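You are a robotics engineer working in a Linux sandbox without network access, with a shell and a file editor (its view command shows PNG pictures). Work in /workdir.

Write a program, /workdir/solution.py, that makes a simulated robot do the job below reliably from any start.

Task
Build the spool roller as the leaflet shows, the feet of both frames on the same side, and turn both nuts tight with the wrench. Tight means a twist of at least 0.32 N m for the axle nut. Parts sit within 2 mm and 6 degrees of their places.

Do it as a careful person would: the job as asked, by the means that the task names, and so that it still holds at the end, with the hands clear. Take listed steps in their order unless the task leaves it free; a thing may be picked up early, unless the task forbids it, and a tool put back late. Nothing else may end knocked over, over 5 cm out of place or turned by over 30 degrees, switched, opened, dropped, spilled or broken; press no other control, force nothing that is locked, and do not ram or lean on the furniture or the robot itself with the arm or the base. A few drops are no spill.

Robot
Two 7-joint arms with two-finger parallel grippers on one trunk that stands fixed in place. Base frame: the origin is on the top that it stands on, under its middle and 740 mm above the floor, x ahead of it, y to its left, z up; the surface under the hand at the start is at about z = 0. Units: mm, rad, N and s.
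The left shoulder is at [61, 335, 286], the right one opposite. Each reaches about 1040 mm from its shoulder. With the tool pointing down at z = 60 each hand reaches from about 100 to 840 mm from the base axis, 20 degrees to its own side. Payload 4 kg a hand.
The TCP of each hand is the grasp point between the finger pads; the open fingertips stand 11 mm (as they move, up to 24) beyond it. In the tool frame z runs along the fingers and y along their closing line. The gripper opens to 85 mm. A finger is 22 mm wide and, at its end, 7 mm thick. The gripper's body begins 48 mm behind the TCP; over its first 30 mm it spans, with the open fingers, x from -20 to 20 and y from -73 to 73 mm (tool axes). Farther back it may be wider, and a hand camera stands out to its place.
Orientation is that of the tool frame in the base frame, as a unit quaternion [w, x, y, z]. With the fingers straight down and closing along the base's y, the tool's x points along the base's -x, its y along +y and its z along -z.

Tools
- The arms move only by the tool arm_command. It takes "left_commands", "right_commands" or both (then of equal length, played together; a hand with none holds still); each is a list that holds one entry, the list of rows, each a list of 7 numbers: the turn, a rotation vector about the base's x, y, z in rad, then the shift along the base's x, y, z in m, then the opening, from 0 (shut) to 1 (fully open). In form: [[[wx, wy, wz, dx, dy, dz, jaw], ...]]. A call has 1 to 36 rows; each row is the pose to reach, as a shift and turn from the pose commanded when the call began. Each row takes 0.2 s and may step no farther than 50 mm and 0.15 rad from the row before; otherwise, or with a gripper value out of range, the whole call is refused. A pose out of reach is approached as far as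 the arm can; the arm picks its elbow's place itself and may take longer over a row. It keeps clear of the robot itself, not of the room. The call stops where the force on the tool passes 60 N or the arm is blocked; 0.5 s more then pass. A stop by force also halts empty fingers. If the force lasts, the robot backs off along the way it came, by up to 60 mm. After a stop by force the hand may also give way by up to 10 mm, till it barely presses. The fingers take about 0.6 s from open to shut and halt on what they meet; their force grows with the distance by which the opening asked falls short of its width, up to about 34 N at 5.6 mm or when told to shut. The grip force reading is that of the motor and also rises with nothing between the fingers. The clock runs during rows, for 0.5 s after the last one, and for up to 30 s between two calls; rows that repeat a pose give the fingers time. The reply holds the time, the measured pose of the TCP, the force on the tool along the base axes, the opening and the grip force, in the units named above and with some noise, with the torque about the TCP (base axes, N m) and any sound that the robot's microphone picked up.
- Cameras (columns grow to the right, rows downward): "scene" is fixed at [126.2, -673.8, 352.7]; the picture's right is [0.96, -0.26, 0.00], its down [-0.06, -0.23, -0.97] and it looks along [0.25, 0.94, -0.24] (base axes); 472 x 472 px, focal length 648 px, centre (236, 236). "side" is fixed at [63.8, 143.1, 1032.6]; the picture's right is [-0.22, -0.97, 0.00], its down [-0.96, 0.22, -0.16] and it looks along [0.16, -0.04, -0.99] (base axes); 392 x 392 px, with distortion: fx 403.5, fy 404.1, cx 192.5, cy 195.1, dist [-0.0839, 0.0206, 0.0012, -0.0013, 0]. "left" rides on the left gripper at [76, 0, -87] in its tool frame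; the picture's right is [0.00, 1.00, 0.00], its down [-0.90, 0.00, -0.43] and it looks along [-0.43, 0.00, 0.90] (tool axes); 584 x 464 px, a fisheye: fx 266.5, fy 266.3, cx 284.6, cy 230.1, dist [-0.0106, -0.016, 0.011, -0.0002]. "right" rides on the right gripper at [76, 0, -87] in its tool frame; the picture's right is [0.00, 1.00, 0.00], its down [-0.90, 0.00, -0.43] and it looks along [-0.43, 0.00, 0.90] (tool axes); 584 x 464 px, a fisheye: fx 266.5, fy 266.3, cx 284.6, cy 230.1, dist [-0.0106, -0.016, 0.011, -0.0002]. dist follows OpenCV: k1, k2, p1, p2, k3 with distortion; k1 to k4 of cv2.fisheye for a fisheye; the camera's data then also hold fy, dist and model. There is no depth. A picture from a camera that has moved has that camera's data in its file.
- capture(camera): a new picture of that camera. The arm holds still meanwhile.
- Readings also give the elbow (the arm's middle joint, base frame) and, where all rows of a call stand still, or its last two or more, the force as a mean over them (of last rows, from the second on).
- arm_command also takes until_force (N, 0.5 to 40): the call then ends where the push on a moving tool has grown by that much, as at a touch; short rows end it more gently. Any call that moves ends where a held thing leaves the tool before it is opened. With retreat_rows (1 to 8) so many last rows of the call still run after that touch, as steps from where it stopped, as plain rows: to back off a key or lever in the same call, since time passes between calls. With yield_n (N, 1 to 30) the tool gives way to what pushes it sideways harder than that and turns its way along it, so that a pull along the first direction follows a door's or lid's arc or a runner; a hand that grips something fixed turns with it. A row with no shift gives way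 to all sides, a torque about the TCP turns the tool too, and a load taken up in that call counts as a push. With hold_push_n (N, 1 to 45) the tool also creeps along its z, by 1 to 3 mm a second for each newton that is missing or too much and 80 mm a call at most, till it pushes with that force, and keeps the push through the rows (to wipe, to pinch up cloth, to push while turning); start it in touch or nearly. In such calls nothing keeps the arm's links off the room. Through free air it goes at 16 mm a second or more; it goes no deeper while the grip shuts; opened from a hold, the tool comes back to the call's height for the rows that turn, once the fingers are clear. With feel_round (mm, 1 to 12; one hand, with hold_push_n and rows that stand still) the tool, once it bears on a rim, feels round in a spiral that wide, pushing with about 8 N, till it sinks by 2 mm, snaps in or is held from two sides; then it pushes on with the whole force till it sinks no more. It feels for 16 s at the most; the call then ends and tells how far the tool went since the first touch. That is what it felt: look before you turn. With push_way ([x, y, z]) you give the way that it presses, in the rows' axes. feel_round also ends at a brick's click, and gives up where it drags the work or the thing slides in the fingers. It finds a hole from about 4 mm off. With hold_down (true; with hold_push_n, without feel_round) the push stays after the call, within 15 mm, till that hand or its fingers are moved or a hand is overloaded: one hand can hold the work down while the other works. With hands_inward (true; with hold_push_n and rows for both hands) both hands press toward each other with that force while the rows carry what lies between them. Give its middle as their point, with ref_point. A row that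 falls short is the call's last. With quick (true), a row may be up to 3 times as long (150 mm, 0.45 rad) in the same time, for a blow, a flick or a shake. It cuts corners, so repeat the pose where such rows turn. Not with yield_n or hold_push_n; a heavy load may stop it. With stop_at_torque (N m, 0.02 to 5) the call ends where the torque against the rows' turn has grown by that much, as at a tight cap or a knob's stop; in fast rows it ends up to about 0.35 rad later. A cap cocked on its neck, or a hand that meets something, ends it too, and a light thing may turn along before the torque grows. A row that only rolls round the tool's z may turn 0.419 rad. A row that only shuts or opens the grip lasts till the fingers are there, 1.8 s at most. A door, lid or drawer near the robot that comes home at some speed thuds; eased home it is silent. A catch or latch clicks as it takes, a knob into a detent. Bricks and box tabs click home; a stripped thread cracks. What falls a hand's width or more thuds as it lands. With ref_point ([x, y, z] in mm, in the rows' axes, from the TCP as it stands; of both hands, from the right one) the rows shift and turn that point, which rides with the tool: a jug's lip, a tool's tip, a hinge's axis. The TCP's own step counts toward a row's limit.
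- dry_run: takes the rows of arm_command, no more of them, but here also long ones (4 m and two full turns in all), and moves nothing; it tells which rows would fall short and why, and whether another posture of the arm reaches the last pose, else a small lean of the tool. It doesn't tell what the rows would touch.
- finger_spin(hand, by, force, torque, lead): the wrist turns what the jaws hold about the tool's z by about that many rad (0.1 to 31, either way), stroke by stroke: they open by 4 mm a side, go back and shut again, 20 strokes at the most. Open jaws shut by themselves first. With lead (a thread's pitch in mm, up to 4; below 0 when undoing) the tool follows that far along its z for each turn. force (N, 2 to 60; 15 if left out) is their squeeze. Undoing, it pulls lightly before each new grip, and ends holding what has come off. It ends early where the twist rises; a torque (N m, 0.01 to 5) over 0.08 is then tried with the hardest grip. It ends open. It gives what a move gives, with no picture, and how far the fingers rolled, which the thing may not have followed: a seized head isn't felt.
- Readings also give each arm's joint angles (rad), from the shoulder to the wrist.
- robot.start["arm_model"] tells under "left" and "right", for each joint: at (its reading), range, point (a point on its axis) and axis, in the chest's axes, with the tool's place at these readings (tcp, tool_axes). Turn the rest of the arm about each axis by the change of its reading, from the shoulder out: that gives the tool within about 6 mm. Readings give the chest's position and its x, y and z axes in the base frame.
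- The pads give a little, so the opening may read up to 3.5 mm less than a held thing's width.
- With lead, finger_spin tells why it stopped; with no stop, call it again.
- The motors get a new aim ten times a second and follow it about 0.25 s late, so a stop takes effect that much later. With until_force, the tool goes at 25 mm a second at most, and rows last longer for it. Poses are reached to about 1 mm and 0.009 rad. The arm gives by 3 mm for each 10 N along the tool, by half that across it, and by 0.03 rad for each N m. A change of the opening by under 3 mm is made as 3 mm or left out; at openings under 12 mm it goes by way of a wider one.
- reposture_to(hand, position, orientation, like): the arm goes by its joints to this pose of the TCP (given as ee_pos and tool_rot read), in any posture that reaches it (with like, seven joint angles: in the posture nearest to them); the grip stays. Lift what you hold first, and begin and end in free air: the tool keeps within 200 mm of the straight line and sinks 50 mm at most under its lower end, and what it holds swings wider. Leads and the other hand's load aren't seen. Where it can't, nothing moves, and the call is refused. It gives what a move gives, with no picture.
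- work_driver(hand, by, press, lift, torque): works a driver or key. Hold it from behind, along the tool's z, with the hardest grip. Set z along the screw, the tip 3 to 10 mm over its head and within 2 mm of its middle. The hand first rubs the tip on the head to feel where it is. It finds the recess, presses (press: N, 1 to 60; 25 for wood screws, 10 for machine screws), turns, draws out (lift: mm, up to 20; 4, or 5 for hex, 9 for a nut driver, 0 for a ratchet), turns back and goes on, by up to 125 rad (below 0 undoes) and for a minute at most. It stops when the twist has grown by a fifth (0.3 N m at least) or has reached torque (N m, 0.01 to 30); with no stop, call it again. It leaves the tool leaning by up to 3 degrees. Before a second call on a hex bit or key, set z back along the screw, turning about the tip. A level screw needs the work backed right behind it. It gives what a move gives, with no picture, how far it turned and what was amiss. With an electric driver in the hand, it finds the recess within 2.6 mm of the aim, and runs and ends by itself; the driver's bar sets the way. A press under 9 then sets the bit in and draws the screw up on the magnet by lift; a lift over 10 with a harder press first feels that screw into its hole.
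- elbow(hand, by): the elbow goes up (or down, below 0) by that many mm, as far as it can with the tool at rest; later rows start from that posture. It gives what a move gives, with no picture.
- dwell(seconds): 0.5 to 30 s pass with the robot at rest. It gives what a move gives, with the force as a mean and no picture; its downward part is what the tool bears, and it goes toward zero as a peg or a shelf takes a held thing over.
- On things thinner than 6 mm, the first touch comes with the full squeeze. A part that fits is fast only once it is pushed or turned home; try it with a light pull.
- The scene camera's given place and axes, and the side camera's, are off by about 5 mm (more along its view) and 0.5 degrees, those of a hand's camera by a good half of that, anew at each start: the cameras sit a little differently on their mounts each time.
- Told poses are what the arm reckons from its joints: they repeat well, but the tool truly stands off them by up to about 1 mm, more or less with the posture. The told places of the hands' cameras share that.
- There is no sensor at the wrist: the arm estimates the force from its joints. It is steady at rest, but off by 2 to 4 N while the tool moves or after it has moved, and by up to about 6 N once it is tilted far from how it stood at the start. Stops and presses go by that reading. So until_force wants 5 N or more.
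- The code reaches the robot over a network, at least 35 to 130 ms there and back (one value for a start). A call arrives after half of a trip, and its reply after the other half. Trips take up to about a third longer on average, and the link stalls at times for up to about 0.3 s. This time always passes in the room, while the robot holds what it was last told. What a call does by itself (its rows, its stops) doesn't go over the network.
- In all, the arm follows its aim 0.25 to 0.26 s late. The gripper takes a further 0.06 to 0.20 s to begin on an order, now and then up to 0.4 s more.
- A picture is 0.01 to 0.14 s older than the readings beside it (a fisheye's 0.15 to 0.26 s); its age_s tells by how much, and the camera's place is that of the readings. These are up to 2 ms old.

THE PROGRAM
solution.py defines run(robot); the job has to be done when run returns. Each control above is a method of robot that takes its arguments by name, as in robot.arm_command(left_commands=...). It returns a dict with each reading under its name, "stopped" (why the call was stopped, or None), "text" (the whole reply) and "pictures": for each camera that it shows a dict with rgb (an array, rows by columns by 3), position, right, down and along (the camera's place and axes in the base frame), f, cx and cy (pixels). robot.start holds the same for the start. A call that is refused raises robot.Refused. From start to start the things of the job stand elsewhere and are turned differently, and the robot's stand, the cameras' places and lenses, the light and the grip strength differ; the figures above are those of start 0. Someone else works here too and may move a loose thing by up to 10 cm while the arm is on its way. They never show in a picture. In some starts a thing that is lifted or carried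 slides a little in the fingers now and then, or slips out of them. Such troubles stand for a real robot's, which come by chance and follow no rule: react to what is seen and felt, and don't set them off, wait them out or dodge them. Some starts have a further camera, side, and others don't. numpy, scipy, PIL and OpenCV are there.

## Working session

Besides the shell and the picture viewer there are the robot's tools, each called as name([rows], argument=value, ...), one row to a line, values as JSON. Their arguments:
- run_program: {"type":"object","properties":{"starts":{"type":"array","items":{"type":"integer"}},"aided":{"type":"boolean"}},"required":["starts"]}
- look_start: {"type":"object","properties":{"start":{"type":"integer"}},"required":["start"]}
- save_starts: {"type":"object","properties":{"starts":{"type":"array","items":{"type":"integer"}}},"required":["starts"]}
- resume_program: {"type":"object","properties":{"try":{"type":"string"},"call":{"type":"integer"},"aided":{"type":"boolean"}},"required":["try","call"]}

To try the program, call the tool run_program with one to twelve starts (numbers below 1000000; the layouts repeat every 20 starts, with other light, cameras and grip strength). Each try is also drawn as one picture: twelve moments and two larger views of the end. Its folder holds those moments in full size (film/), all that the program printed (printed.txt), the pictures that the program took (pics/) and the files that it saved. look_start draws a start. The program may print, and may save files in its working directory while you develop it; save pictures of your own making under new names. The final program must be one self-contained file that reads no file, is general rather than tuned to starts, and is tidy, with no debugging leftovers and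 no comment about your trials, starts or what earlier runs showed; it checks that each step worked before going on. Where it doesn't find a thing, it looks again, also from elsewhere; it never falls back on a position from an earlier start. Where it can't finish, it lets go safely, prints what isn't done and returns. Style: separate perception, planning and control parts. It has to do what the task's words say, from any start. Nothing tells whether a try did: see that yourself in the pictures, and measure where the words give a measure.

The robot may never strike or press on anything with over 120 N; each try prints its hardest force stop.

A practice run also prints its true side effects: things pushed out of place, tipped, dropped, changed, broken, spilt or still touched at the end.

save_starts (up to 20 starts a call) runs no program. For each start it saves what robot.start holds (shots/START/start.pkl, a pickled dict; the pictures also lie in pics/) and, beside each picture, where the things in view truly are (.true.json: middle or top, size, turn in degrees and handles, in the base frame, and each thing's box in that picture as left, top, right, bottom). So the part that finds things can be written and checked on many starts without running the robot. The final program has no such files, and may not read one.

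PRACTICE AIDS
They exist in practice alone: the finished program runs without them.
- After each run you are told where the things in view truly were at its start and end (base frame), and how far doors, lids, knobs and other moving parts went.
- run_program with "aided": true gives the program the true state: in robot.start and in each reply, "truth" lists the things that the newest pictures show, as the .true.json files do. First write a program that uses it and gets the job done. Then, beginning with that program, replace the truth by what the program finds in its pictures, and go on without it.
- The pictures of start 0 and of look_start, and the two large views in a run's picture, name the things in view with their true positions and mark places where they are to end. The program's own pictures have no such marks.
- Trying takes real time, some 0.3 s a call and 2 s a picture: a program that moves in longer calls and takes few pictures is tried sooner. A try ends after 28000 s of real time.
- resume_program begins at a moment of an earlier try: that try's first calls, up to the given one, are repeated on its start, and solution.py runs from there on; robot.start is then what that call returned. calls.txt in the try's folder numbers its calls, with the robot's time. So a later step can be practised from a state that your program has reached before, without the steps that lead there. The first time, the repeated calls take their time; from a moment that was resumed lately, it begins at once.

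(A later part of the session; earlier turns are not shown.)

```bash
cd /workdir && cat src/c_planning.py
```

```text
# ======================================================================================
# Planning
# ======================================================================================

TRAVEL_FLOOR = AXLE_TIP + 14        # between two places the hand and its load stay above this
LOOK_FLOOR = 96.0                   # the fingertips' height for a look at a part: above a standing roller
LOWEST_OVER_AXLE = AXLE_TIP - 42    # the TCP's height at which an axle between the fingers nears the palm
ROW_SHIFT, ROW_TURN = 45.0, 0.13
YAWS = np.arange(24) * 15 * DEG
LEANS = np.array([0, 8, -8, 16, -16, 24, -24, 32, -32]) * DEG
PAD_OFFSETS = (0, 4, -4, 7, -7)
WOUND_UP, UNWOUND = 325 * DEG, 25 * DEG      # the hand's roll at either end of a stroke on a nut
FLAT = 60 * DEG                     # from one flat of a nut to the next
STROKE = 58 * DEG                   # the longest pull of the spanner
JAW_CLEAR = 21.0                    # drawn back so far, its jaw is clear of the nut
SAG = {ROLLER: 6, SPANNER: 10}      # by how much these may come to hang lower than they were taken
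CAMERA_PLACE = np.array([76.0, 0.0, -87.0])


@dataclass(eq=False)
class Pose:
    """A pose of the tool: fingers down and turned by yaw. A tilt leans the hand toward that yaw, camera on top."""
    place: np.ndarray
    yaw: float
    tilt: float = 0.0

    @cached_property
    def axes(self):
        return turn_z(self.yaw) @ turn_y(self.tilt) @ np.diag([-1.0, 1.0, -1.0])

    @staticmethod
    def of(place, axes):
        return Pose(place, heading(axes[:, 1]) - np.pi / 2, np.arctan2(axes[2, 0], -axes[2, 2]))

    @staticmethod
    def putting(local, point, yaw, tilt=0.0):
        """The pose that brings a point of the tool frame to a point of the base frame."""
        return Pose(point - Pose(point, yaw, tilt).axes @ local, yaw, tilt)

    def to_world(self, points):
        return np.asarray(points, float) @ self.axes.T + self.place

    def lowest(self, points):
        return self.to_world(points)[:, 2].min()

    def shifted(self, by):
        return replace(self, place=self.place + by)

    def at(self, z):
        return replace(self, place=at_height(self.place, z))

    def turned(self, angle, pivot):
        return Pose(pivot + turn_z(angle) @ (self.place - pivot), self.yaw + angle, self.tilt)


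def line(start, goal, step=ROW_SHIFT):
    """Poses, one for each row, on the straight way to the goal."""
    shift, spin, lean = goal.place - start.place, wrap(goal.yaw - start.yaw), goal.tilt - start.tilt
    count = int(max(np.linalg.norm(shift) / step, np.hypot(spin, lean) / ROW_TURN)) + 1
    return [Pose(start.place + s * shift, start.yaw + s * spin, start.tilt + s * lean)
            for s in np.arange(1, count + 1) / count]


class Limb:
    """What one arm can reach with its elbow up."""

    # Least and greatest value, and the distance from them at which the strain begins.
    LIMITS = np.array([(262, 722, 45),                  # from the shoulder to the wrist
                       (0.25, 1.9, 0.2),                # the wrist's bend
                       (-2.6, 2.6, 0.6),                # the forearm's twist
                       (20 * DEG, 340 * DEG, 0.2),      # the hand's roll
                       (240, np.inf, 20),               # from the shoulder to the wrist, seen from above
                       (112, np.inf, 90),               # the same from the other shoulder, less the room that a lean takes
                       (55, np.inf, 50)])               # how far the wrist is ahead of the shoulder

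    def __init__(self, model, chest):
        shoulder, elbow, wrist = np.array(model["point"])[[1, 3, 5]]
        self.shoulder = shoulder + chest
        self.upper, self.fore, self.hand = np.linalg.norm(np.diff([shoulder, elbow, wrist, model["tcp"]], axis=0), axis=1)

    def span(self, pose):
        return pose.place - self.hand * pose.axes[:, 2] - self.shoulder

    def posture(self, pose):
        span, (_, closing, fingers) = self.span(pose), pose.axes.T
        length, side = np.linalg.norm(span), unit(np.cross(UP, span))
        drop = np.arccos(np.clip((self.fore ** 2 + length ** 2 - self.upper ** 2) / (2 * self.fore * length), -1, 1))
        forearm = turn(side * drop) @ unit(span)
        hinge = unit(np.cross(forearm, fingers))
        return np.array([length, np.arccos(np.clip(forearm @ fingers, -1, 1)),
                         np.arctan2(np.cross(side, hinge) @ forearm, side @ hinge),
                         np.arctan2(np.cross(closing, hinge) @ fingers, closing @ hinge) % (2 * np.pi),
                         np.hypot(*span[:2]), np.hypot(span[0], span[1] + 2 * self.shoulder[1]) - 70 * abs(np.sin(pose.tilt)), span[0]])

    def roll(self, pose):
        return self.posture(pose)[3]

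    def strain(self, pose):
        """Zero well inside the limits, one at a limit and infinite beyond."""
        spare = np.min((self.posture(pose)[:, None] - self.LIMITS[:, :2]) * [1, -1], axis=1) / self.LIMITS[:, 2]
        return np.sum(np.maximum(1 - spare, 0) ** 2) if spare.min() >= 0 else np.inf

    def swing(self, start, roll, goal):
        """Poses on the way to the goal that takes the wrist round the shoulder and keeps the roll in its range."""
        ends = []
        for pose, near in ((start, roll), (goal, self.roll(goal))):
            span = self.span(pose)
            bearing = heading(span)
            ends.append([np.hypot(*span[:2]), bearing, pose.place[2], near + wrap(pose.yaw - bearing - near), pose.tilt])

        def between(share):
            radius, bearing, z, spin, tilt = np.array([1 - share, share]) @ ends
            wrist = self.shoulder + radius * way(bearing)
            return Pose.putting([0, 0, -self.hand], wrist, bearing + spin, tilt).at(z)

        samples = [between(share) for share in np.linspace(0, 1, 9)]
        rows = max(max(np.linalg.norm(b.place - a.place) / ROW_SHIFT, np.hypot(b.yaw - a.yaw, b.tilt - a.tilt) / ROW_TURN)
                   for a, b in zip(samples, samples[1:]))
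        return [between(share) for share in np.linspace(0, 1, int(8 * rows) + 2)]

    def rest(self):
        """High and out to its own side, clear of the other arm."""
        bearing = np.sign(self.shoulder[1]) * 35 * DEG
        return Pose(at_height(self.shoulder + 330 * way(bearing), 520), bearing + np.pi)


def skin(boxes, step):
    """Points all over the faces of boxes."""
    points = []
    for ranges in boxes:
        grid = np.stack(np.meshgrid(*(np.linspace(a, b, int((b - a) / step) + 2) for a, b in ranges)), axis=-1)
        outer = np.ones(grid.shape[:3], bool)
        outer[1:-1, 1:-1, 1:-1] = False
        points.append(grid[outer])
    return np.vstack(points)


@lru_cache(maxsize=64)
def hand_points(width, opening):
    """The fingers as they sweep from one opening to the other, and the bulk behind: links, cameras and wrist."""
    boxes = finger_boxes(width, opening)
    behind = [((55, 100), (-25, 25), (-115, -66)), ((36, 60), (-14, 14), (-128, -92)), ((30, 75), (-47, 47), (-175, -138)),
              ((-52, -28), (-26, 26), (-122, -79)), ((-42, 42), (-44, 44), (-140, -96)), ((-48, 46), (-46, 46), (-320, -140))]
    return skin(boxes[:4], 3), np.vstack([skin(boxes[4:], 8), skin(behind, 12)])


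class Relief:
    """The height of all that stands on the table, on a grid of 1 mm round the board."""

    SIZE = 1100
    ENDLESS = 2000

    def __init__(self, scene, shoulders, without=None, axle=None):
        self.origin = np.round(scene.board.place[:2]) - self.SIZE // 2
        self.points = np.dstack([np.moveaxis(np.indices((self.SIZE,) * 2), 0, 2) + self.origin, np.zeros((self.SIZE,) * 2)])
        self.heights = scene.leaflet.heights(self.points) if scene.leaflet else np.zeros((self.SIZE,) * 2)
        for body in scene.bodies(without):
            for prism in body.kind.solid:
                self.raise_to(body, prism)
        cv2.circle(self.heights, self.cell(np.zeros(2)), 58, self.ENDLESS, -1)      # the robot's trunk
        if axle is not None:
            cv2.circle(self.heights, self.cell(axle), 19, 0, -1)
        self.aloft = np.clip(beyond_board(scene.board, self.points) - 120, 0, 150)      # room for things that were not seen
        for shoulder in shoulders:
            cv2.line(self.aloft, self.cell(np.zeros(2)), self.cell(shoulder), self.ENDLESS, 104)
        self.widened = {}

    def cell(self, point):
        return [int(k) for k in self.cells(point)[::-1]]

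    def cells(self, points):
        return np.clip(np.round(points[..., :2] - self.origin).astype(int), 0, self.SIZE - 1)

    def raise_to(self, body, prism, far=1e6):
        corners = body.to_world(prism.corners)
        low, high = self.cells(corners.min(axis=0)), self.cells(corners.max(axis=0)) + 1
        window = self.heights[low[0]:high[0], low[1]:high[1]]
        eye = at_height(corners.mean(axis=0), far)
        rays = unit(self.points[low[0]:high[0], low[1]:high[1]].reshape(-1, 3) - eye)
        np.maximum(window, (far + body.entry(eye, rays, [prism]) * rays[:, 2]).reshape(window.shape), out=window)

    def lift(self, points, margin, high=False):
        """How far the points must rise to clear all that lies within a margin of them; high ones also mind the shoulders."""
        if (margin, high) not in self.widened:
            kernel = cv2.getStructuringElement(cv2.MORPH_ELLIPSE, (2 * margin + 1,) * 2)
            heights = np.maximum(self.heights, self.aloft) if high else self.heights
            self.widened[margin, high] = cv2.dilate(heights.astype(np.float32), kernel)
        return np.max(self.widened[margin, high][tuple(self.cells(points).T)] - points[:, 2])

    def room(self, pose, width, opening, rise=0.0):
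        """A cost for how narrow it is for the hand, and the pose raised by what it needs, up to rise."""
        fingers, bulk = (pose.to_world(points) for points in hand_points(round(width), round(opening)))
        if self.lift(bulk, 6, True) < -3:
            for margin, cost in ((4, 0), (2, 0.4), (1, 1.5), (0, 4)):
                lift = max(self.lift(fingers, margin) + 1.3, 0)
                if lift <= rise:
                    return cost + 0.3 * lift, pose.shifted(lift * UP)
        return np.inf, pose

    def free_spots(self, radius):
        """Points of the board with at least so much level room round them, each with that room."""
        level = (abs(self.heights - BOARD_TOP) < 0.5).astype(np.uint8)
        room = cv2.distanceTransform(level, cv2.DIST_L2, 5)[::15, ::15]
        return list(zip(self.points[::15, ::15][room >= radius] + BOARD_TOP * UP, room[room >= radius]))


@dataclass
class Hold:
    """Where the fingers may take a part: a point of it that lies so deep between them, and the hand's choices."""
    point: np.ndarray
    depth: float
    width: float
    yaws: np.ndarray
    tilts: np.ndarray = field(default_factory=lambda: LEANS)
    offsets: tuple = (0,)
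    cost: float = 0.0       # by which it is worse than the part's best hold


def holds(part):
    kind, both_ways = part.kind, np.array([0, np.pi])
    if not part.upright:
        along = heading(part.axes[:, 2]) + both_ways
        if kind is ROLLER:
            return [Hold(part.place, 12, 30, along, np.arange(-60, 61, 6) * DEG),
                    Hold(part.place, 10, kind.height, along + np.pi / 2),
                    *(Hold(part.to_world([0, 0, z]), 12, 30, along, np.arange(-54, 55, 6) * DEG, cost=2) for z in (-16, 16))]
        return [Hold(part.place, 5, kind.width * np.cos(aslant) + kind.height * abs(np.sin(aslant)), along + aslant,
                     offsets=(*PAD_OFFSETS, 9, -9, 10.5, -10.5), cost=min(6 * abs(np.sin(2 * aslant)), 3))
                for aslant in np.array([0, -7, 7, -15, 15, -45, 45, -75, 75, 90]) * DEG]
    if kind is SPANNER:
        return [Hold(on_spanner(part, station), depth, width, handle_heading(part) + both_ways, cost=cost + 3 * (depth < 9))
                for station, width, cost in ((92, kind.width, 0), (80, 12.5, 1), (68, 12, 2)) for depth in (9, 3.5)]
    if kind is SIDE_FRAME:
        return [Hold(part.to_world([0, -5, 4]), 6.5, kind.width, part.yaw + both_ways)]
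    top = part.place + kind.height / 2 * UP
    if kind is ROLLER:
        return [Hold(top, 20, kind.width, YAWS)]
    return [Hold(top, 6, kind.width, part.yaw + YAWS[::4] if kind is NUT else YAWS, offsets=PAD_OFFSETS)]


def slightness(held, width):
    """A cost for how little of a lying spacer's length the pads cover."""
    if held.kind is not SPACER or abs(held.axes[2, 2]) > 0.75:
        return 0.0
    along = held.to_world(np.linspace(-4, 4, 17)[:, None] * UP)
    covered = np.mean((abs(along[:, 0]) < 11) & (along[:, 2] < finger_reach(width) - 1.8))
    return 6 * (1 - covered) if covered > 0.45 else np.inf


def opening_for(width):
    return min(8 + 1.12 * width, 85.0)


def standing_tilts(held):
    """The hand's tilts at which a held part will stand when it is let go, the best first."""
    sideways, along = held.axes[[0, 2], 2]
    standing = wrap(np.arctan2(-sideways, along) - 40 * DEG, np.pi) + 40 * DEG
    low_corner = held.kind is SPACER and held.place[0] < 1       # there it nearly touches the board when let go
    rights_itself = (43 if low_corner else 3) * DEG
    tilts = sorted({np.clip(standing, -45 * DEG, most * DEG) for most in (62, 55, 48)}, reverse=True)
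    return [tilt for tilt in tilts if abs(held.axes[1, 2]) < 0.3 and abs(standing - tilt) < rights_itself
            and Pose(np.zeros(3), 0, tilt).to_world(held.place - 12 * UP)[2] < 10]


def squared_up(spacer, yaw, width):
    """A lying spacer between pads that have closed to this width: they hold it by its ends, or by its barrel."""
    return replace(spacer, axes=turn_z(yaw + 90 * DEG * (width < 10.5)) @ turn_y(90 * DEG))


@dataclass
class Grasp:
    arm: object
    pose: Pose
    width: float
    held: Body          # the part in the tool frame
    direct: bool        # whether it can go on to its seat from this grasp
    stands: bool        # whether it can be put down upright
    cost: float


class Planner:
    """Chooses arms, poses and ways that are in reach and clear of what the scene holds."""

    def __init__(self, scene, arms):
        self.scene, self.arms = scene, arms
        self.shunned = []       # poses at which something went wrong

    def relief(self, without=None, axle=None):
        return Relief(self.scene, [arm.limb.shoulder for arm in self.arms], without, axle)

    def effort(self, arm, pose, rise=0.0):
        """What it costs this arm to get to a pose, and from there up by so much."""
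        cost = arm.limb.strain(pose) + arm.limb.strain(pose.shifted(rise * UP))
        if np.isinf(cost):
            return cost
        cost += sum(3 for bad in self.shunned if apart(bad.place, pose.place) < 30 and abs(wrap(bad.yaw - pose.yaw)) < 0.7)
        return cost + 0.2 * abs(arm.limb.roll(pose) - arm.roll) + 1.5 * arm.resting + 1.5 * (not arm.calibrated)

    @staticmethod
    def cheapest(options, what, place=None):
        """The choice of least cost among tuples that begin with their cost."""
        cost, *choice = min(options, key=lambda option: option[0], default=(np.inf,))
        if np.isinf(cost):
            raise NoRoom(what, place)
        return choice

    def route(self, arm, goal, opening):
        """Poses from where the arm is up to a safe height, across, and down to the goal."""
        load = [arm.held.corners() + SAG.get(arm.held.kind, 0) * UP] if arm.held else []
        points = np.vstack([*hand_points(round(opening), round(opening)), *load])
        relief, frame = self.relief(), self.scene.frame.place
        hubs = [Pose(frame, heading(frame - arm.limb.shoulder) + roll) for roll in (arm.roll, arm.limb.roll(goal))]
        for stops in ([arm.pose, goal], [arm.pose, *hubs, goal]):
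            z = max(max(relief.lift(pose.to_world(points), 6, True) + 12, TRAVEL_FLOOR - pose.lowest(points))
                    for pose in self.swings(arm, [stop.at(0) for stop in stops])[1:])
            if z < 500:
                across = self.swings(arm, [stop.at(max(z, stop.place[2])) for stop in stops])
                up = line(arm.pose, across[0]) + across[:1] if z > arm.place[2] + 3 else []
                down = across[-1:] + line(across[-1], goal, 30) if z > goal.place[2] + 3 else [goal]
                return up + across[1:] + down
        raise Trouble("found no way past the robot's own body")

    @staticmethod
    def swings(arm, stops):
        poses = [stops[0]]
        for k, stop in enumerate(stops[1:]):
            poses += arm.limb.swing(poses[-1], arm.limb.roll(poses[-1]) if k else arm.roll, stop)[1:]
        return poses

    def lookout(self, arms, eye, yaw=None):
        """An arm and a pose that bring its camera to a point, or as near to it as is in reach."""
        relief, options = self.relief(), []
        for arm, facing, nearer in itertools.product(arms, YAWS, (0, 40, -40, 80, -80, 130, -130, 200)):
            pose = Pose.putting(CAMERA_PLACE, eye - nearer * unit(at_height(eye - arm.limb.shoulder, 0)), facing)
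            cost = self.effort(arm, pose) + abs(nearer) / 30 + (0 if yaw is None else 1.5 * abs(wrap(facing - yaw)))
            if cost < np.inf:
                options.append((cost + relief.room(pose, 0, 85)[0], arm, pose))
        return self.cheapest(options, "look there")

    def over(self, grasp):
        """A pose straight above a grasp from which to look at the part."""
        fingers = hand_points(round(grasp.width), round(opening_for(grasp.width)))[0]
        return grasp.pose.shifted(max(LOOK_FLOOR - grasp.pose.lowest(fingers), 45) * UP)

    def grasps(self, part, relief):
        for hold, arm in itertools.product(holds(part), self.arms):
            for yaw, tilt in itertools.product(hold.yaws, hold.tilts):
                pad = np.array([0, 0, finger_reach(hold.width) - hold.depth])
                effort = self.effort(arm, Pose.putting(pad, hold.point, yaw, tilt), TRAVEL_FLOOR - BOARD_TOP)
                for offset in hold.offsets if effort < np.inf else ():
                    pose = Pose.putting(pad + [offset, 0, 0], hold.point, yaw, tilt)
                    narrow, pose = relief.room(pose, hold.width, opening_for(hold.width), 2.5 + 3 * abs(np.sin(tilt)))
                    cost = effort + narrow + hold.cost + slightness(part.within(pose), hold.width)
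                    if cost < np.inf:
                        yield self.rate(arm, pose, hold.width, part, offset, cost)

    def grasp(self, part, seat=None):
        """The best grasp for a part: one that takes it to its seat, else one that takes it to a better place."""
        grasps = sorted(self.grasps(part, self.relief(without=part)), key=lambda grasp: grasp.cost)
        bare = seat and self.relief(without=part, axle=seat.place)
        for grasp in grasps[:60]:
            if not (seat and grasp.direct) or min(cost for cost, _ in self.seatings(grasp, seat, bare)) < np.inf:
                return grasp
        if grasps and abs(grasps[0].pose.tilt) > 10 * DEG:
            return replace(grasps[0], direct=False)
        raise NoRoom(f"take the {part.kind.name}", (seat if grasps else part).place)

    @staticmethod
    def rate(arm, pose, width, part, offset, cost):
        held = part.within(pose)
        stands = bool(standing_tilts(held))
        direct = part.upright and (part.kind is not NUT or (pose.tilt == 0 and offset == 0))
        if part.kind is ROLLER and stands and not part.upright:
            cost += 3 * abs(abs(pose.tilt) - 50 * DEG)
        else:
            cost += 6 * abs(pose.tilt) + 0.12 * abs(offset + 7 * (stands and not part.upright))
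        if part.kind is SPANNER:
            direct = direct and held.place[0] > 0       # the jaw belongs on the camera's side
            cost += 12 * abs(pose.tilt) + 12 * (not direct)
        return Grasp(arm, pose, width, held, direct, stands, cost + (0 if direct else 5 if stands else 10))

    def seatings(self, grasp, seat, relief):
        """Poses that have the held part on its seat, or as low over it as the palm allows, with their costs."""
        held, tilt, opening = grasp.held, grasp.pose.tilt, opening_for(grasp.width)
        fixed_yaw = seat.yaw - held.carried_by(Pose(seat.place, 0, tilt)).yaw
        for yaw in {SIDE_FRAME: [fixed_yaw], SPANNER: fixed_yaw + YAWS[::4]}.get(held.kind, YAWS):
            pose = Pose.putting(held.place, seat.place, yaw, tilt)
            pose = pose.at(max(pose.place[2], LOWEST_OVER_AXLE))
            cost = self.effort(grasp.arm, pose, TRAVEL_FLOOR - pose.lowest(held.corners()))
            if cost < np.inf:
                cost += relief.room(pose, grasp.width, opening, 3)[0] + self.next_step_cost(grasp, pose, seat, relief)
            yield cost, pose

    def next_step_cost(self, grasp, pose, seat, relief):
        """A nut needs a long first stroke. The spanner needs room to turn, and best comes along the frame, which tips least so."""
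        limb, kind = grasp.arm.limb, grasp.held.kind
        if kind is NUT:
            return abs(limb.roll(pose) - WOUND_UP)
        if kind is SPANNER:
            free, narrow = self.pull(grasp, pose, seat.place, relief)
            across = abs(np.sin(grasp.held.carried_by(pose).yaw - self.scene.frame.yaw))
            return 3 * across + narrow + 6 * (STROKE - free) if free > 0.35 * STROKE else np.inf
        return 0.0

    @staticmethod
    def pull(grasp, pose, pivot, relief):
        """How far the spanner can be pulled round from a pose and still be drawn off, and the worst cost on that way."""
        handle = np.array([on_spanner(grasp.held, station) for station in range(-10, 130, 4)])
        approach, free, worst, spare = grasp.held.carried_by(pose).yaw, 0.0, 0.0, 0.06
        for angle in np.linspace(-spare, STROKE + spare, 11):
            swept = [pose.turned(-angle, pivot).shifted(-back * way(approach - angle)) for back in (0, JAW_CLEAR)]
            cost = max(np.inf if relief.lift(p.to_world(handle), 16) > 0
                       else grasp.arm.limb.strain(p) + relief.room(p, grasp.width, grasp.width + 16)[0] for p in swept)
            if np.isinf(cost):
                break
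            free, worst = angle - spare, max(worst, cost)
        return free, worst

    def seating(self, grasp, seat):
        options = self.seatings(grasp, seat, self.relief(axle=seat.place))
        return self.cheapest(options, f"bring the {grasp.held.kind.name} to its place", seat.place)[0]

    def set_downs(self, grasp, tilt, stands, relief):
        """Poses at this tilt that have the held part just over a free spot of the board, the best first."""
        arm, held = grasp.arm, grasp.held
        size = np.linalg.norm(held.kind.corners[:, :2] if stands else held.kind.corners, axis=1).max()
        fingers = hand_points(round(grasp.width), round(opening_for(grasp.width)))[0]
        level = Pose(np.zeros(3), 0, tilt)
        bottom = min(level.lowest(held.corners()), level.lowest(fingers) - 1.5)
        spots = [(-min(room, size + 45) / 10 + abs(apart(spot, arm.limb.shoulder) - 480) / 150
                  + max(190 - apart(spot, self.scene.frame.place), 0) / 30 * (held.kind is ROLLER), spot)
                 for spot, room in relief.free_spots(min(size + 8, 42))]
        options = []
        for rank, (worth, spot) in enumerate(sorted(spots, key=lambda s: s[0])):
            for yaw in YAWS if rank < 60 or len(options) < 10 else ():
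                pose = Pose.putting(held.place, spot, yaw, tilt).at(BOARD_TOP - bottom)
                cost = worth + self.effort(arm, pose, TRAVEL_FLOOR - BOARD_TOP)
                if cost < np.inf and relief.lift(pose.to_world(held.corners()), 4) < 1:
                    cost += relief.room(pose, grasp.width, opening_for(grasp.width), 1)[0]
                    options += [(cost, pose)] * bool(cost < np.inf)
        return [pose for _, pose in sorted(options, key=lambda option: option[0])]

    def laying_down(self, grasp):
        """A pose in which to let the held part go, upright if that can be, and how the part will rest there."""
        held, relief = replace(grasp.held, score=0.0), self.relief()
        if held.kind in (SPANNER, SIDE_FRAME):      # these go back on their rests
            pose = self.back_on_rests(grasp)
            part = held.carried_by(pose)
            if self.effort(grasp.arm, pose, TRAVEL_FLOOR - BOARD_TOP) < np.inf and relief.lift(part.corners(), 2) < 7:
                return pose, part
        for tilt in standing_tilts(held):
            for pose in self.set_downs(grasp, tilt, True, relief)[:1]:
                part = held.carried_by(pose)
                return pose, Body(held.kind, at_height(part.place, BOARD_TOP + held.kind.height / 2), turn_z(part.yaw))
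        poses = self.set_downs(grasp, grasp.pose.tilt, False, relief)
        if not poses:
            raise NoRoom(f"put the {held.kind.name} down", None)
        pose = next((pose for pose in poses[:150] if self.can_stand_up(held.carried_by(pose), relief)), poses[0])
        return pose, held.carried_by(pose)

    def back_on_rests(self, grasp):
        held, tilt = grasp.held, grasp.pose.tilt
        home, level = self.scene.holder(held.kind, held.kind.holders[0]), held.carried_by(Pose(np.zeros(3), 0, tilt))
        if held.kind is SPANNER:        # either side up
            return Pose.putting(on_spanner(held, 80), on_spanner(home, 80), handle_heading(home) - handle_heading(level), tilt)
        return Pose.putting(held.place, home.place, home.yaw - level.yaw, tilt)

    def can_stand_up(self, part, relief):
        """Whether a lying part can be taken so that it stands when it is put down, even if it rolls a little."""
        rolled = (replace(part, place=part.place + aside * np.cross(UP, part.axes[:, 2])) for aside in (0, -8, 8))
        return all(any(grasp.stands and grasp.cost < 12 for grasp in self.grasps(body, relief)) for body in rolled)

    def at_axle(self, point, opening, tilt, cost_of):
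        """An arm and a pose in which the fingertips, astride an axle, are at this point of it."""
        relief, options = self.relief(axle=point), []
        edge = np.array([-11.0 * (tilt > 0), 0, finger_reach(opening)])
        for arm, yaw in itertools.product(self.arms, YAWS):
            pose = Pose.putting(edge, point, yaw, tilt)
            cost = self.effort(arm, pose, TRAVEL_FLOOR - point[2])
            if cost < np.inf:
                options.append((cost + cost_of(arm, pose) + relief.room(pose, opening, opening + 12)[0], arm, pose))
        return self.cheapest(options, "reach the part on the axle", point)

    def pushing(self, point, opening, tilt):
        """Under load the arm yields along its reach: the pads should lie that way."""
        return self.at_axle(point, opening, tilt, lambda arm, pose: abs(np.sin(pose.yaw - heading(point - arm.limb.shoulder))))

    def spinning(self, point):
        """At a nut the wrist needs room to roll both ways."""
        return self.at_axle(point, NUT.width, 0, lambda arm, pose: 3 * abs(arm.limb.roll(pose) - WOUND_UP + 1.5 * FLAT))

    def pinching(self, point, width, yaw):
        """The fingers close along the line that they would at this yaw."""
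        return self.at_axle(point, width, 0, lambda arm, pose: 10 * abs(np.sin(pose.yaw - yaw)))
```

```bash
cd /workdir && cat dev/z_dev.py; cat dev/lg.sh; cat dev/t44.py; ls runs/013_start164 | head -30
```

```text
# ---- development hooks
import os, sys, pickle, time, traceback
np.set_printoptions(precision=2, suppress=True, linewidth=250)
START = int(os.getcwd().split('start')[-1].split('_')[0]) if 'start' in os.getcwd() else 0
DEV = dict(t=0, job=None, truth=[], looks=[], line=[], recov=0, calls=0)
LOG = open('log.txt', 'w', buffering=1)
def log(*a): print('%6.1f' % DEV['t'], *a, file=LOG)
def brief(s): DEV['line'].append(s); log('##', s)
def chain():
    f, out = sys._getframe(2), []
    while f and len(out) < 4:
        n = f.f_code.co_name
        if n not in ('follow', 'move', 'play', 'w', '<listcomp>') and not n.startswith('_'): out.append(n)
        f = f.f_back
    return '<'.join(out)
class Abort(Exception): pass
T0 = time.time(); WALL = 125 * 60
_read, _play = Arm.read, Arm.play
def _pl(self, rows, **o):
    DEV['aim'] = self.aim + rows[-1][1]; _play(self, rows, **o)
Arm.play = _pl
def _r(self, reply):
    DEV['t'] = reply.get('t', 0); DEV['calls'] += 1; _read(self, reply); p = self.pose; DEV['reply'] = reply
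    extra = [l for l in reply.get('text', '').split('\n') if l and not l.startswith(('t:', 'left_', 'right_', 'chest', 'stopped', 'truth'))]
    log(self.side[0], chain(), self.place, 'y%.1f t%.1f r%.0f' % (p.yaw / DEG, p.tilt / DEG, self.roll / DEG), 'd', np.round(self.place - DEV.get('aim', self.place), 1), 'F', self.force, 'T', self.torque, 'w', self.width, (self.stopped or '')[:90], extra or '', 'W%.0f' % (time.time() - T0))
    if time.time() - T0 > WALL: raise Abort()
Arm.read = _r
def snap(b): return b and (b.kind.name, b.place.copy(), b.axes.copy(), b.score)
def _look(self):
    self.read(self.robot.dwell(seconds=0.5)); r = self.robot.capture(camera=self.side); pic = r['pictures'][self.side]
    tr = r.get('truth') or []; DEV['truth'] = tr['things'] if isinstance(tr, dict) else tr; sc = DEV['job'].scene
    DEV['looks'].append(dict(side=self.side, t=DEV['t'], why=chain(), tcp=self.place, w=self.width, pic={k: v for k, v in pic.items() if k != 'rgb'}, mount=dict(self.mount.__dict__),
        frame=snap(sc.frame), board=snap(sc.board), loose=[snap(b) for b in sc.loose], mounted=[snap(b) for b in sc.mounted], held=snap(self.held), truth=DEV['truth'], leaflet=sc.leaflet and sc.leaflet.__dict__))
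    pickle.dump(DEV['looks'], open('looks.pkl', 'wb')); log('look', len(DEV['looks']) - 1)
    return View(pic, self.place, self.width, self.mount)
Arm.look = _look
TN = {'spacer': 'axle spacer', 'roller': 'flanged roller', 'bearing': 'skate bearing', 'nut': 'axle nut', 'side frame': 'side frame', 'spanner': 'spanner', 'axle frame': 'axle frame'}
def vs(b):
    c = b.to_world([*on_handle([76.5, 0]), 0] if b.kind is SPANNER else [0, -9 if b.kind in (SIDE_FRAME, AXLE_FRAME) else 0, 52 * (b.kind is AXLE_FRAME)])
    T = [t for t in DEV['truth'] if t['name'] == TN[b.kind.name]]
    t = min(T, key=lambda t: np.linalg.norm(c - t['centre']), default=None)
    return f'{b.kind.name} {b.place} {"up" if b.upright else "lying"} s{b.score:.2f}' + (f' truth-est {t["centre"] - c} tilt {t["tilt"]}' if t else '')
def wrapm(cls, name, after):
    f = getattr(cls, name)
    def w(self, *a, **k):
        r = f(self, *a, **k); after(self, r, *a); return r
    setattr(cls, name, w)
wrapm(Scene, 'look_again', lambda s, r, p, v: log('look_again', r and vs(r), r and 'moved %.1f' % apart(r.place, p.place)) or ((r is None or apart(r.place, p.place) > 6) and brief('MOVED(%s)' % (r and round(apart(r.place, p.place))))))
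wrapm(Scene, 'refit_frame', lambda s, r, *a: log('refit', r, vs(s.frame), 'yaw %.2f' % (s.frame.yaw / DEG)) or (r or brief('NOFRAME')))
wrapm(Scene, 'in_hand', lambda s, r, h, v: log('in_hand', h.place, '->', r.place, 'yaw%.1f' % (r.yaw / DEG), vs(r.carried_by(v.hand[0]))) or (np.linalg.norm(r.place - h.place) > 1.5 and brief('HAND%.1f' % np.linalg.norm(r.place - h.place))))
wrapm(Scene, 'height_over', lambda s, r, seat, v: log('height', vs(replace(seat.carried_by(s.frame)))) or brief('h-' if r is None else 'h%.1f' % r))
wrapm(Job, 'survey', lambda s, r: [log('part', vs(b)) for b in s.scene.loose] and log(s.scene.leaflet) or brief('found%d%s' % (len(s.scene.loose), '' if s.scene.leaflet else ' NOLEAFLET')))
wrapm(Job, 'calibrate', lambda s, r, v: log('mount', s.arm.mount.place, turn_vector(s.arm.mount.told_axes.T @ s.arm.mount.axes) / DEG))
wrapm(Job, 'feel_for', lambda s, r, g, below: brief('PROBE-') if r is None else apart(r.place, g.place) > 0.1 and brief('PROBE%.1f' % apart(r.place, g.place)))
wrapm(Job, 'push_home', lambda s, r, *a: brief('f%.1f' % r))
wrapm(Job, 'feel_tip', lambda s, r, g: log('feel_tip %.2f' % (r.place[2] - g.place[2])))
wrapm(Job, 'feel_nut', lambda s, r, *a: brief('n-' if r is None else 'n%.1f' % r))
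wrapm(Arm, 'spin_down', lambda s, r, a: log('spin', a, DEV['reply']['text'][:400].split('\n')[0], '|', s.stopped) or brief('spin%.0f%s' % (a, 'S' if r else '')))
def facts(tag):
    log('FACTS', tag, ' '.join('%s%s y%.0f t%.0f' % (t['name'].split()[-1 if 'nut' in t['name'] else 0], np.array(t['centre']), t['yaw'], t['tilt']) for t in DEV['truth'] if t['name'] in ('axle nut', 'spanner', 'axle frame', 'side frame')))
wrapm(Job, 'stroke', lambda s, r, *a: brief('%s%.2f' % ('TIGHT' if r else 'flat', DEV.pop('peak', 0))))
def _tw(s, r, pose):
    DEV['peak'] = max(DEV.get('peak', 0), r); log('TWIST %.2f = T %.2f lag %.3f' % (r, s.torque[2], wrap(s.pose.yaw - s.aimed.yaw)), 'yaw %.1f' % (s.pose.yaw / DEG))
wrapm(Arm, 'twist_at', _tw)
def _lu(s, r, seat):
    top, nut = r; n = nut.carried_by(top); log('LINE_UP top', top.place, '%.1f s%.2f' % (top.yaw / DEG, top.score), 'nut', n.place, '%.1f' % (n.yaw / DEG), 'held', s.arm.held.place); facts('line_up')
wrapm(Job, 'line_up', _lu)
def _fn(s, r, top0, nut, back):
    top = r[0]; jaw = s.arm.held.carried_by(s.arm.pose)
    log('FOLLOW back', back, r[1], 'top', top.place, '%.1f s%.2f' % (top.yaw / DEG, top.score), 'miss', jaw.to_local(nut.carried_by(top).place) - [back, 0, -JAW_LIFT], 'jaw', jaw.place, '%.1f' % (jaw.yaw / DEG)); facts('follow')
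wrapm(Job, 'follow_nut', _fn)
wrapm(Job, 'slide_on', lambda s, r, *a: r or brief('OFF'))
_nof = nut_on_frame
def nut_on_frame(nut, view, others):
    r = _nof(nut, view, others); log('nut_on_frame', r and (r.place, round(r.yaw / DEG, 1))); r or brief('NONUT'); return r
wrapm(Job, 'centre_roller', lambda s, r, *a: brief('CENTRE'))
wrapm(Arm, 'press', lambda s, r, *a: log('press ended %.2f' % r))
_pick = Job.pick
def _p(self, part, g):
    brief(f'|{g.arm.side[0]}{part.kind.name[:4]}{"" if g.direct else "*"}' + (f'/{g.pose.tilt / DEG:.0f}' if g.pose.tilt else '')); log('grasp', g.pose, g.held.place, g.cost); _pick(self, part, g)
Job.pick = _p
_recover = Job.recover
def _rec(self, trouble):
    brief(f'[{trouble}]'); DEV['recov'] += 1
    if DEV['recov'] > MAX_RECOV: raise Abort()
    _recover(self, trouble)
Job.recover = _rec
_init = Job.__init__
def _i(self, robot): DEV['job'] = self; _init(self, robot)
Job.__init__ = _i
MAX_RECOV = 5
_run, _print = run, print
def print(*a, **k): _print(*a, **k) if k else log('PRINT', *a) or (a[0].startswith('Trying') or brief(a[0][:70]))
def run(robot):
    t0 = time.time()
    try: _run(robot)
    except Abort: brief('ABORT')
    except Exception: brief(traceback.format_exc()[-700:])
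    _print(' '.join(DEV['line']), 't=%.0f wall=%.0f' % (DEV['t'], time.time() - t0))
#!/bin/bash
# lg.sh run_start from to
sed -E 's/\["(right|left) joints allow[^"]*"\]//; s/<mount|<build|<run//g; s/ +/ /g; s/\[ /[/g; s/ \]/]/g' /workdir/runs/$1/log.txt | awk -v a=$2 -v b=$3 '$1>=a && $1<=b' | cut -c1-${4:-200}
from rl import *
import re
for st in sys.argv[1:]:
    r=Run('013_start'+st); print('==',st)
    for k,l in enumerate(r.L):
        if 'jaw' not in l['why']: continue
        T={}
        for t in l['truth']: T.setdefault(t['name'],[]).append(t)
        f=lambda t:'%s y%.0f t%.0f'%(np.array(t['centre']).astype(int),t['yaw'],t['tilt'])
        print(k,'%.0f'%l['t'],l['why'].split('<')[2][:8],'w%.1f'%l['w'],'top',*map(f,T.get('side frame',[])),'nuts',*map(f,sorted(T.get('axle nut',[]),key=lambda t:apart(t['centre'],l['tcp']))),'sp',*map(f,T.get('spanner',[])),'bd',*['%s %.0f'%(np.array(t['centre'][:2]).astype(int),t['yaw']) for t in T.get('roller kit board',[])])
calls.txt
film
film.png
log.txt
looks.pkl
pics
printed.txt
solution.py
```

```bash
cd /workdir && for s in 164 167; do echo == $s; grep -n -E "##" runs/013_start$s/log.txt | tail -14; done; grep -E "TWIST|FOLLOW|FACTS|LINE_UP|##" runs/013_start164/log.txt | awk '$1>0' | sed -E 's/ +/ /g; s/\[ /[/g' | tail -75 | head -60 | cut -c1-230
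```

```text
== 164
761:1058.0 ## [the axle frame is not to be seen]
772:1073.0 ## |lspan
783:1085.9 ## NOFRAME
796:1099.6 ## [the axle frame is not to be seen]
807:1114.9 ## |lspan
818:1128.1 ## NOFRAME
831:1142.1 ## [the axle frame is not to be seen]
842:1157.9 ## |lspan
853:1171.1 ## NOFRAME
866:1185.0 ## [the axle frame is not to be seen]
877:1200.9 ## |lspan
888:1214.0 ## NOFRAME
901:1227.6 ## [the axle frame is not to be seen]
902:1227.6 ## ABORT
== 167
629: 994.1 ## spin37
637:1008.1 ## n3.7
642:1080.4 ## spin23S
650:1094.9 ## n0.4
656:1108.2 ## |lspan
666:1122.0 ## HAND1.5
775:1171.8 ## TIGHT0.72
782:1184.8 ## HAND2.1
887:1232.9 ## HAND4.6
892:1234.3 ## flat0.67
898:1240.2 ## HAND4.9
951:1266.4 ## HAND1.6
965:1271.4 ## TIGHT0.78
972:1287.9 ## The spool roller is built and both nuts are tight.
 831.1 ## spin37
 846.3 ## n3.4
 917.2 ## spin21S
 928.2 ## n0.3
 933.4 ## |lspan
 949.9 LINE_UP top [304.07 -90.04 112.17] -89.4 s0.92 nut [303.7 -40.19 119.42] -66.4 held [70.51 -1.67 17.52]
 949.9 FACTS line_up side[296. -90. 111.] y-89 t5 nut[304. -40. 120.] y84 t0 nut[306. -140. 120.] y8 t0 spanner[283. 52. 156.] y-81 t2 axle[296. -90. 70.] y-89 t0
 953.1 FOLLOW back 21.0 True top [303.76 -90.19 112.17] -89.7 s0.93 miss [0.39 -0.22 -0.37] jaw [295.32 -20.65 121.33] -66.5
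 953.1 FACTS follow side[296. -90. 111.] y-89 t5 nut[304. -40. 120.] y84 t0 nut[306. -140. 120.] y8 t0 spanner[283. 53. 123.] y-81 t2 axle[296. -90. 70.] y-89 t0
 956.9 FOLLOW back 11 True top [303.68 -90.25 112.17] -89.6 s0.82 miss [-0.19 -0.25 0.04] jaw [299.4 -30.39 120.91] -66.5
 956.9 FACTS follow side[296. -90. 111.] y-89 t6 nut[304. -40. 120.] y84 t0 nut[306. -140. 120.] y8 t0 spanner[287. 43. 122.] y-81 t2 axle[296. -90. 70.] y-89 t0
 959.5 FOLLOW back 6 True top [303.91 -90.47 112.17] -89.6 s0.86 miss [-0.01 -0.28 0.12] jaw [301.58 -35.02 120.81] -66.5
 959.5 FACTS follow side[296. -90. 111.] y-89 t6 nut[304. -40. 120.] y84 t0 nut[306. -140. 120.] y8 t0 spanner[290. 39. 122.] y-81 t2 axle[296. -90. 70.] y-89 t0
 962.1 FOLLOW back 0.8 True top [303.92 -90.47 112.17] -89.6 s0.88 miss [0.7 -0.04 0.19] jaw [303.11 -39.24 120.74] -66.5
 962.1 FACTS follow side[296. -90. 111.] y-89 t6 nut[304. -40. 120.] y84 t0 nut[306. -140. 120.] y8 t0 spanner[291. 34. 122.] y-81 t2 axle[296. -90. 70.] y-89 t0
 963.6 TWIST 0.14 = T 0.17 lag 0.003 yaw -261.2
 964.5 TWIST 0.14 = T 0.17 lag 0.003 yaw -261.2
 965.5 TWIST 0.13 = T 0.16 lag 0.003 yaw -261.2
 966.4 TWIST 0.16 = T 0.18 lag 0.004 yaw -262.6
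 967.4 TWIST 0.04 = T 0.15 lag -0.002 yaw -264.4
 968.4 TWIST 0.15 = T 0.20 lag 0.003 yaw -265.5
 969.4 TWIST 0.30 = T 0.33 lag 0.008 yaw -266.7
 970.4 FOLLOW back 0.8 True top [303.79 -90.46 112.17] -91.1 s0.85 miss [0.79 -0.05 0.08] jaw [304.47 -39.1 120.85] -72.3
 970.4 FACTS follow side[296. -90. 111.] y-91 t6 nut[306. -40. 120.] y81 t0 nut[304. -140. 120.] y6 t0 spanner[300. 35. 122.] y-86 t2 axle[296. -90. 70.] y-91 t0
 971.6 TWIST 0.19 = T 0.35 lag 0.001 yaw -268.5
 972.5 TWIST 0.20 = T 0.35 lag 0.002 yaw -269.9
 973.5 TWIST 0.13 = T 0.27 lag -0.000 yaw 88.5
 974.4 TWIST 0.21 = T 0.36 lag 0.002 yaw 87.2
 975.5 FOLLOW back 0.8 True top [303.71 -90.67 112.17] -91.2 s0.82 miss [0.89 0.07 -0.09] jaw [304.51 -39.21 121.02] -78.2
 975.5 FACTS follow side[296. -90. 111.] y-91 t6 nut[306. -40. 120.] y76 t0 nut[304. -140. 120.] y6 t0 spanner[307. 35. 123.] y-91 t2 axle[296. -90. 70.] y-91 t0
 976.6 TWIST 0.18 = T 0.36 lag 0.000 yaw 85.7
 977.6 TWIST 0.20 = T 0.36 lag 0.001 yaw 84.3
 978.6 TWIST 0.22 = T 0.42 lag 0.001 yaw 82.9
 979.5 TWIST 0.28 = T 0.36 lag 0.006 yaw 81.7
 980.6 FOLLOW back 0.8 True top [304.38 -90.45 112.17] -91.2 s0.83 miss [0.78 -0.18 0.1 ] jaw [305.59 -39.04 120.83] -83.5
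 980.6 FACTS follow side[296. -90. 111.] y-91 t5 nut[306. -40. 120.] y71 t0 nut[305. -140. 120.] y6 t0 spanner[314. 35. 123.] y-97 t2 axle[296. -90. 70.] y-91 t0
 981.7 TWIST 0.29 = T 0.46 lag 0.004 yaw 80.2
 982.7 TWIST 0.35 = T 0.54 lag 0.005 yaw 78.8
 983.7 TWIST 0.30 = T 0.47 lag 0.004 yaw 77.3
 984.6 TWIST 0.42 = T 0.62 lag 0.006 yaw 76.0
 985.7 FOLLOW back 0.8 True top [305.06 -90.49 112.17] -91.2 s0.88 miss [0.78 -0.09 0.65] jaw [306.33 -39.09 120.29] -89.4
 985.7 FACTS follow side[297. -90. 112.] y-91 t5 nut[307. -40. 120.] y66 t1 nut[305. -140. 120.] y6 t1 spanner[322. 34. 123.] y-102 t2 axle[297. -90. 70.] y-91 t1
 986.8 TWIST 0.37 = T 0.45 lag 0.009 yaw 74.7
 987.8 TWIST 0.37 = T 0.53 lag 0.006 yaw 73.2
 988.8 TWIST 0.42 = T 0.55 lag 0.009 yaw 71.9
 989.7 TWIST 0.40 = T 0.58 lag 0.006 yaw 70.3
 990.8 FOLLOW back 0.8 True top [305.7 -90.58 112.17] -91.2 s0.87 miss [0.65 -0.21 0.2 ] jaw [307.2 -39.33 120.73] -95.0
 990.8 FACTS follow side[298. -90. 112.] y-91 t5 nut[308. -41. 120.] y61 t1 nut[306. -141. 120.] y6 t1 spanner[330. 32. 123.] y-108 t2 axle[297. -91. 70.] y-91 t1
 991.9 TWIST 0.52 = T 0.71 lag 0.010 yaw 69.1
 992.8 TWIST 0.64 = T 0.85 lag 0.013 yaw 67.8
 993.8 TWIST 0.80 = T 0.95 lag 0.019 yaw 66.7
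 994.7 TWIST 0.82 = T 1.03 lag 0.018 yaw 65.3
 995.8 FOLLOW back 0.8 False top [306.83 -92.7 112.17] -92.6 s0.85 miss [1. 2.72 0.34] jaw [306.87 -40.66 120.59] -100.1
 995.8 FACTS follow side[299. -92. 112.] y-92 t5 nut[310. -43. 120.] y58 t1 nut[306. -143. 120.] y5 t1 spanner[336. 28. 123.] y-110 t1 axle[299. -92. 70.] y-92 t1
 996.9 TWIST -0.02 = T 0.55 lag -0.018 yaw 67.7
 996.9 ## flat0.82
1003.1 ## HAND4.3
1003.1 ## NOFRAME
1016.4 ## [the axle frame is not to be seen]
1031.8 ## |lspan
```

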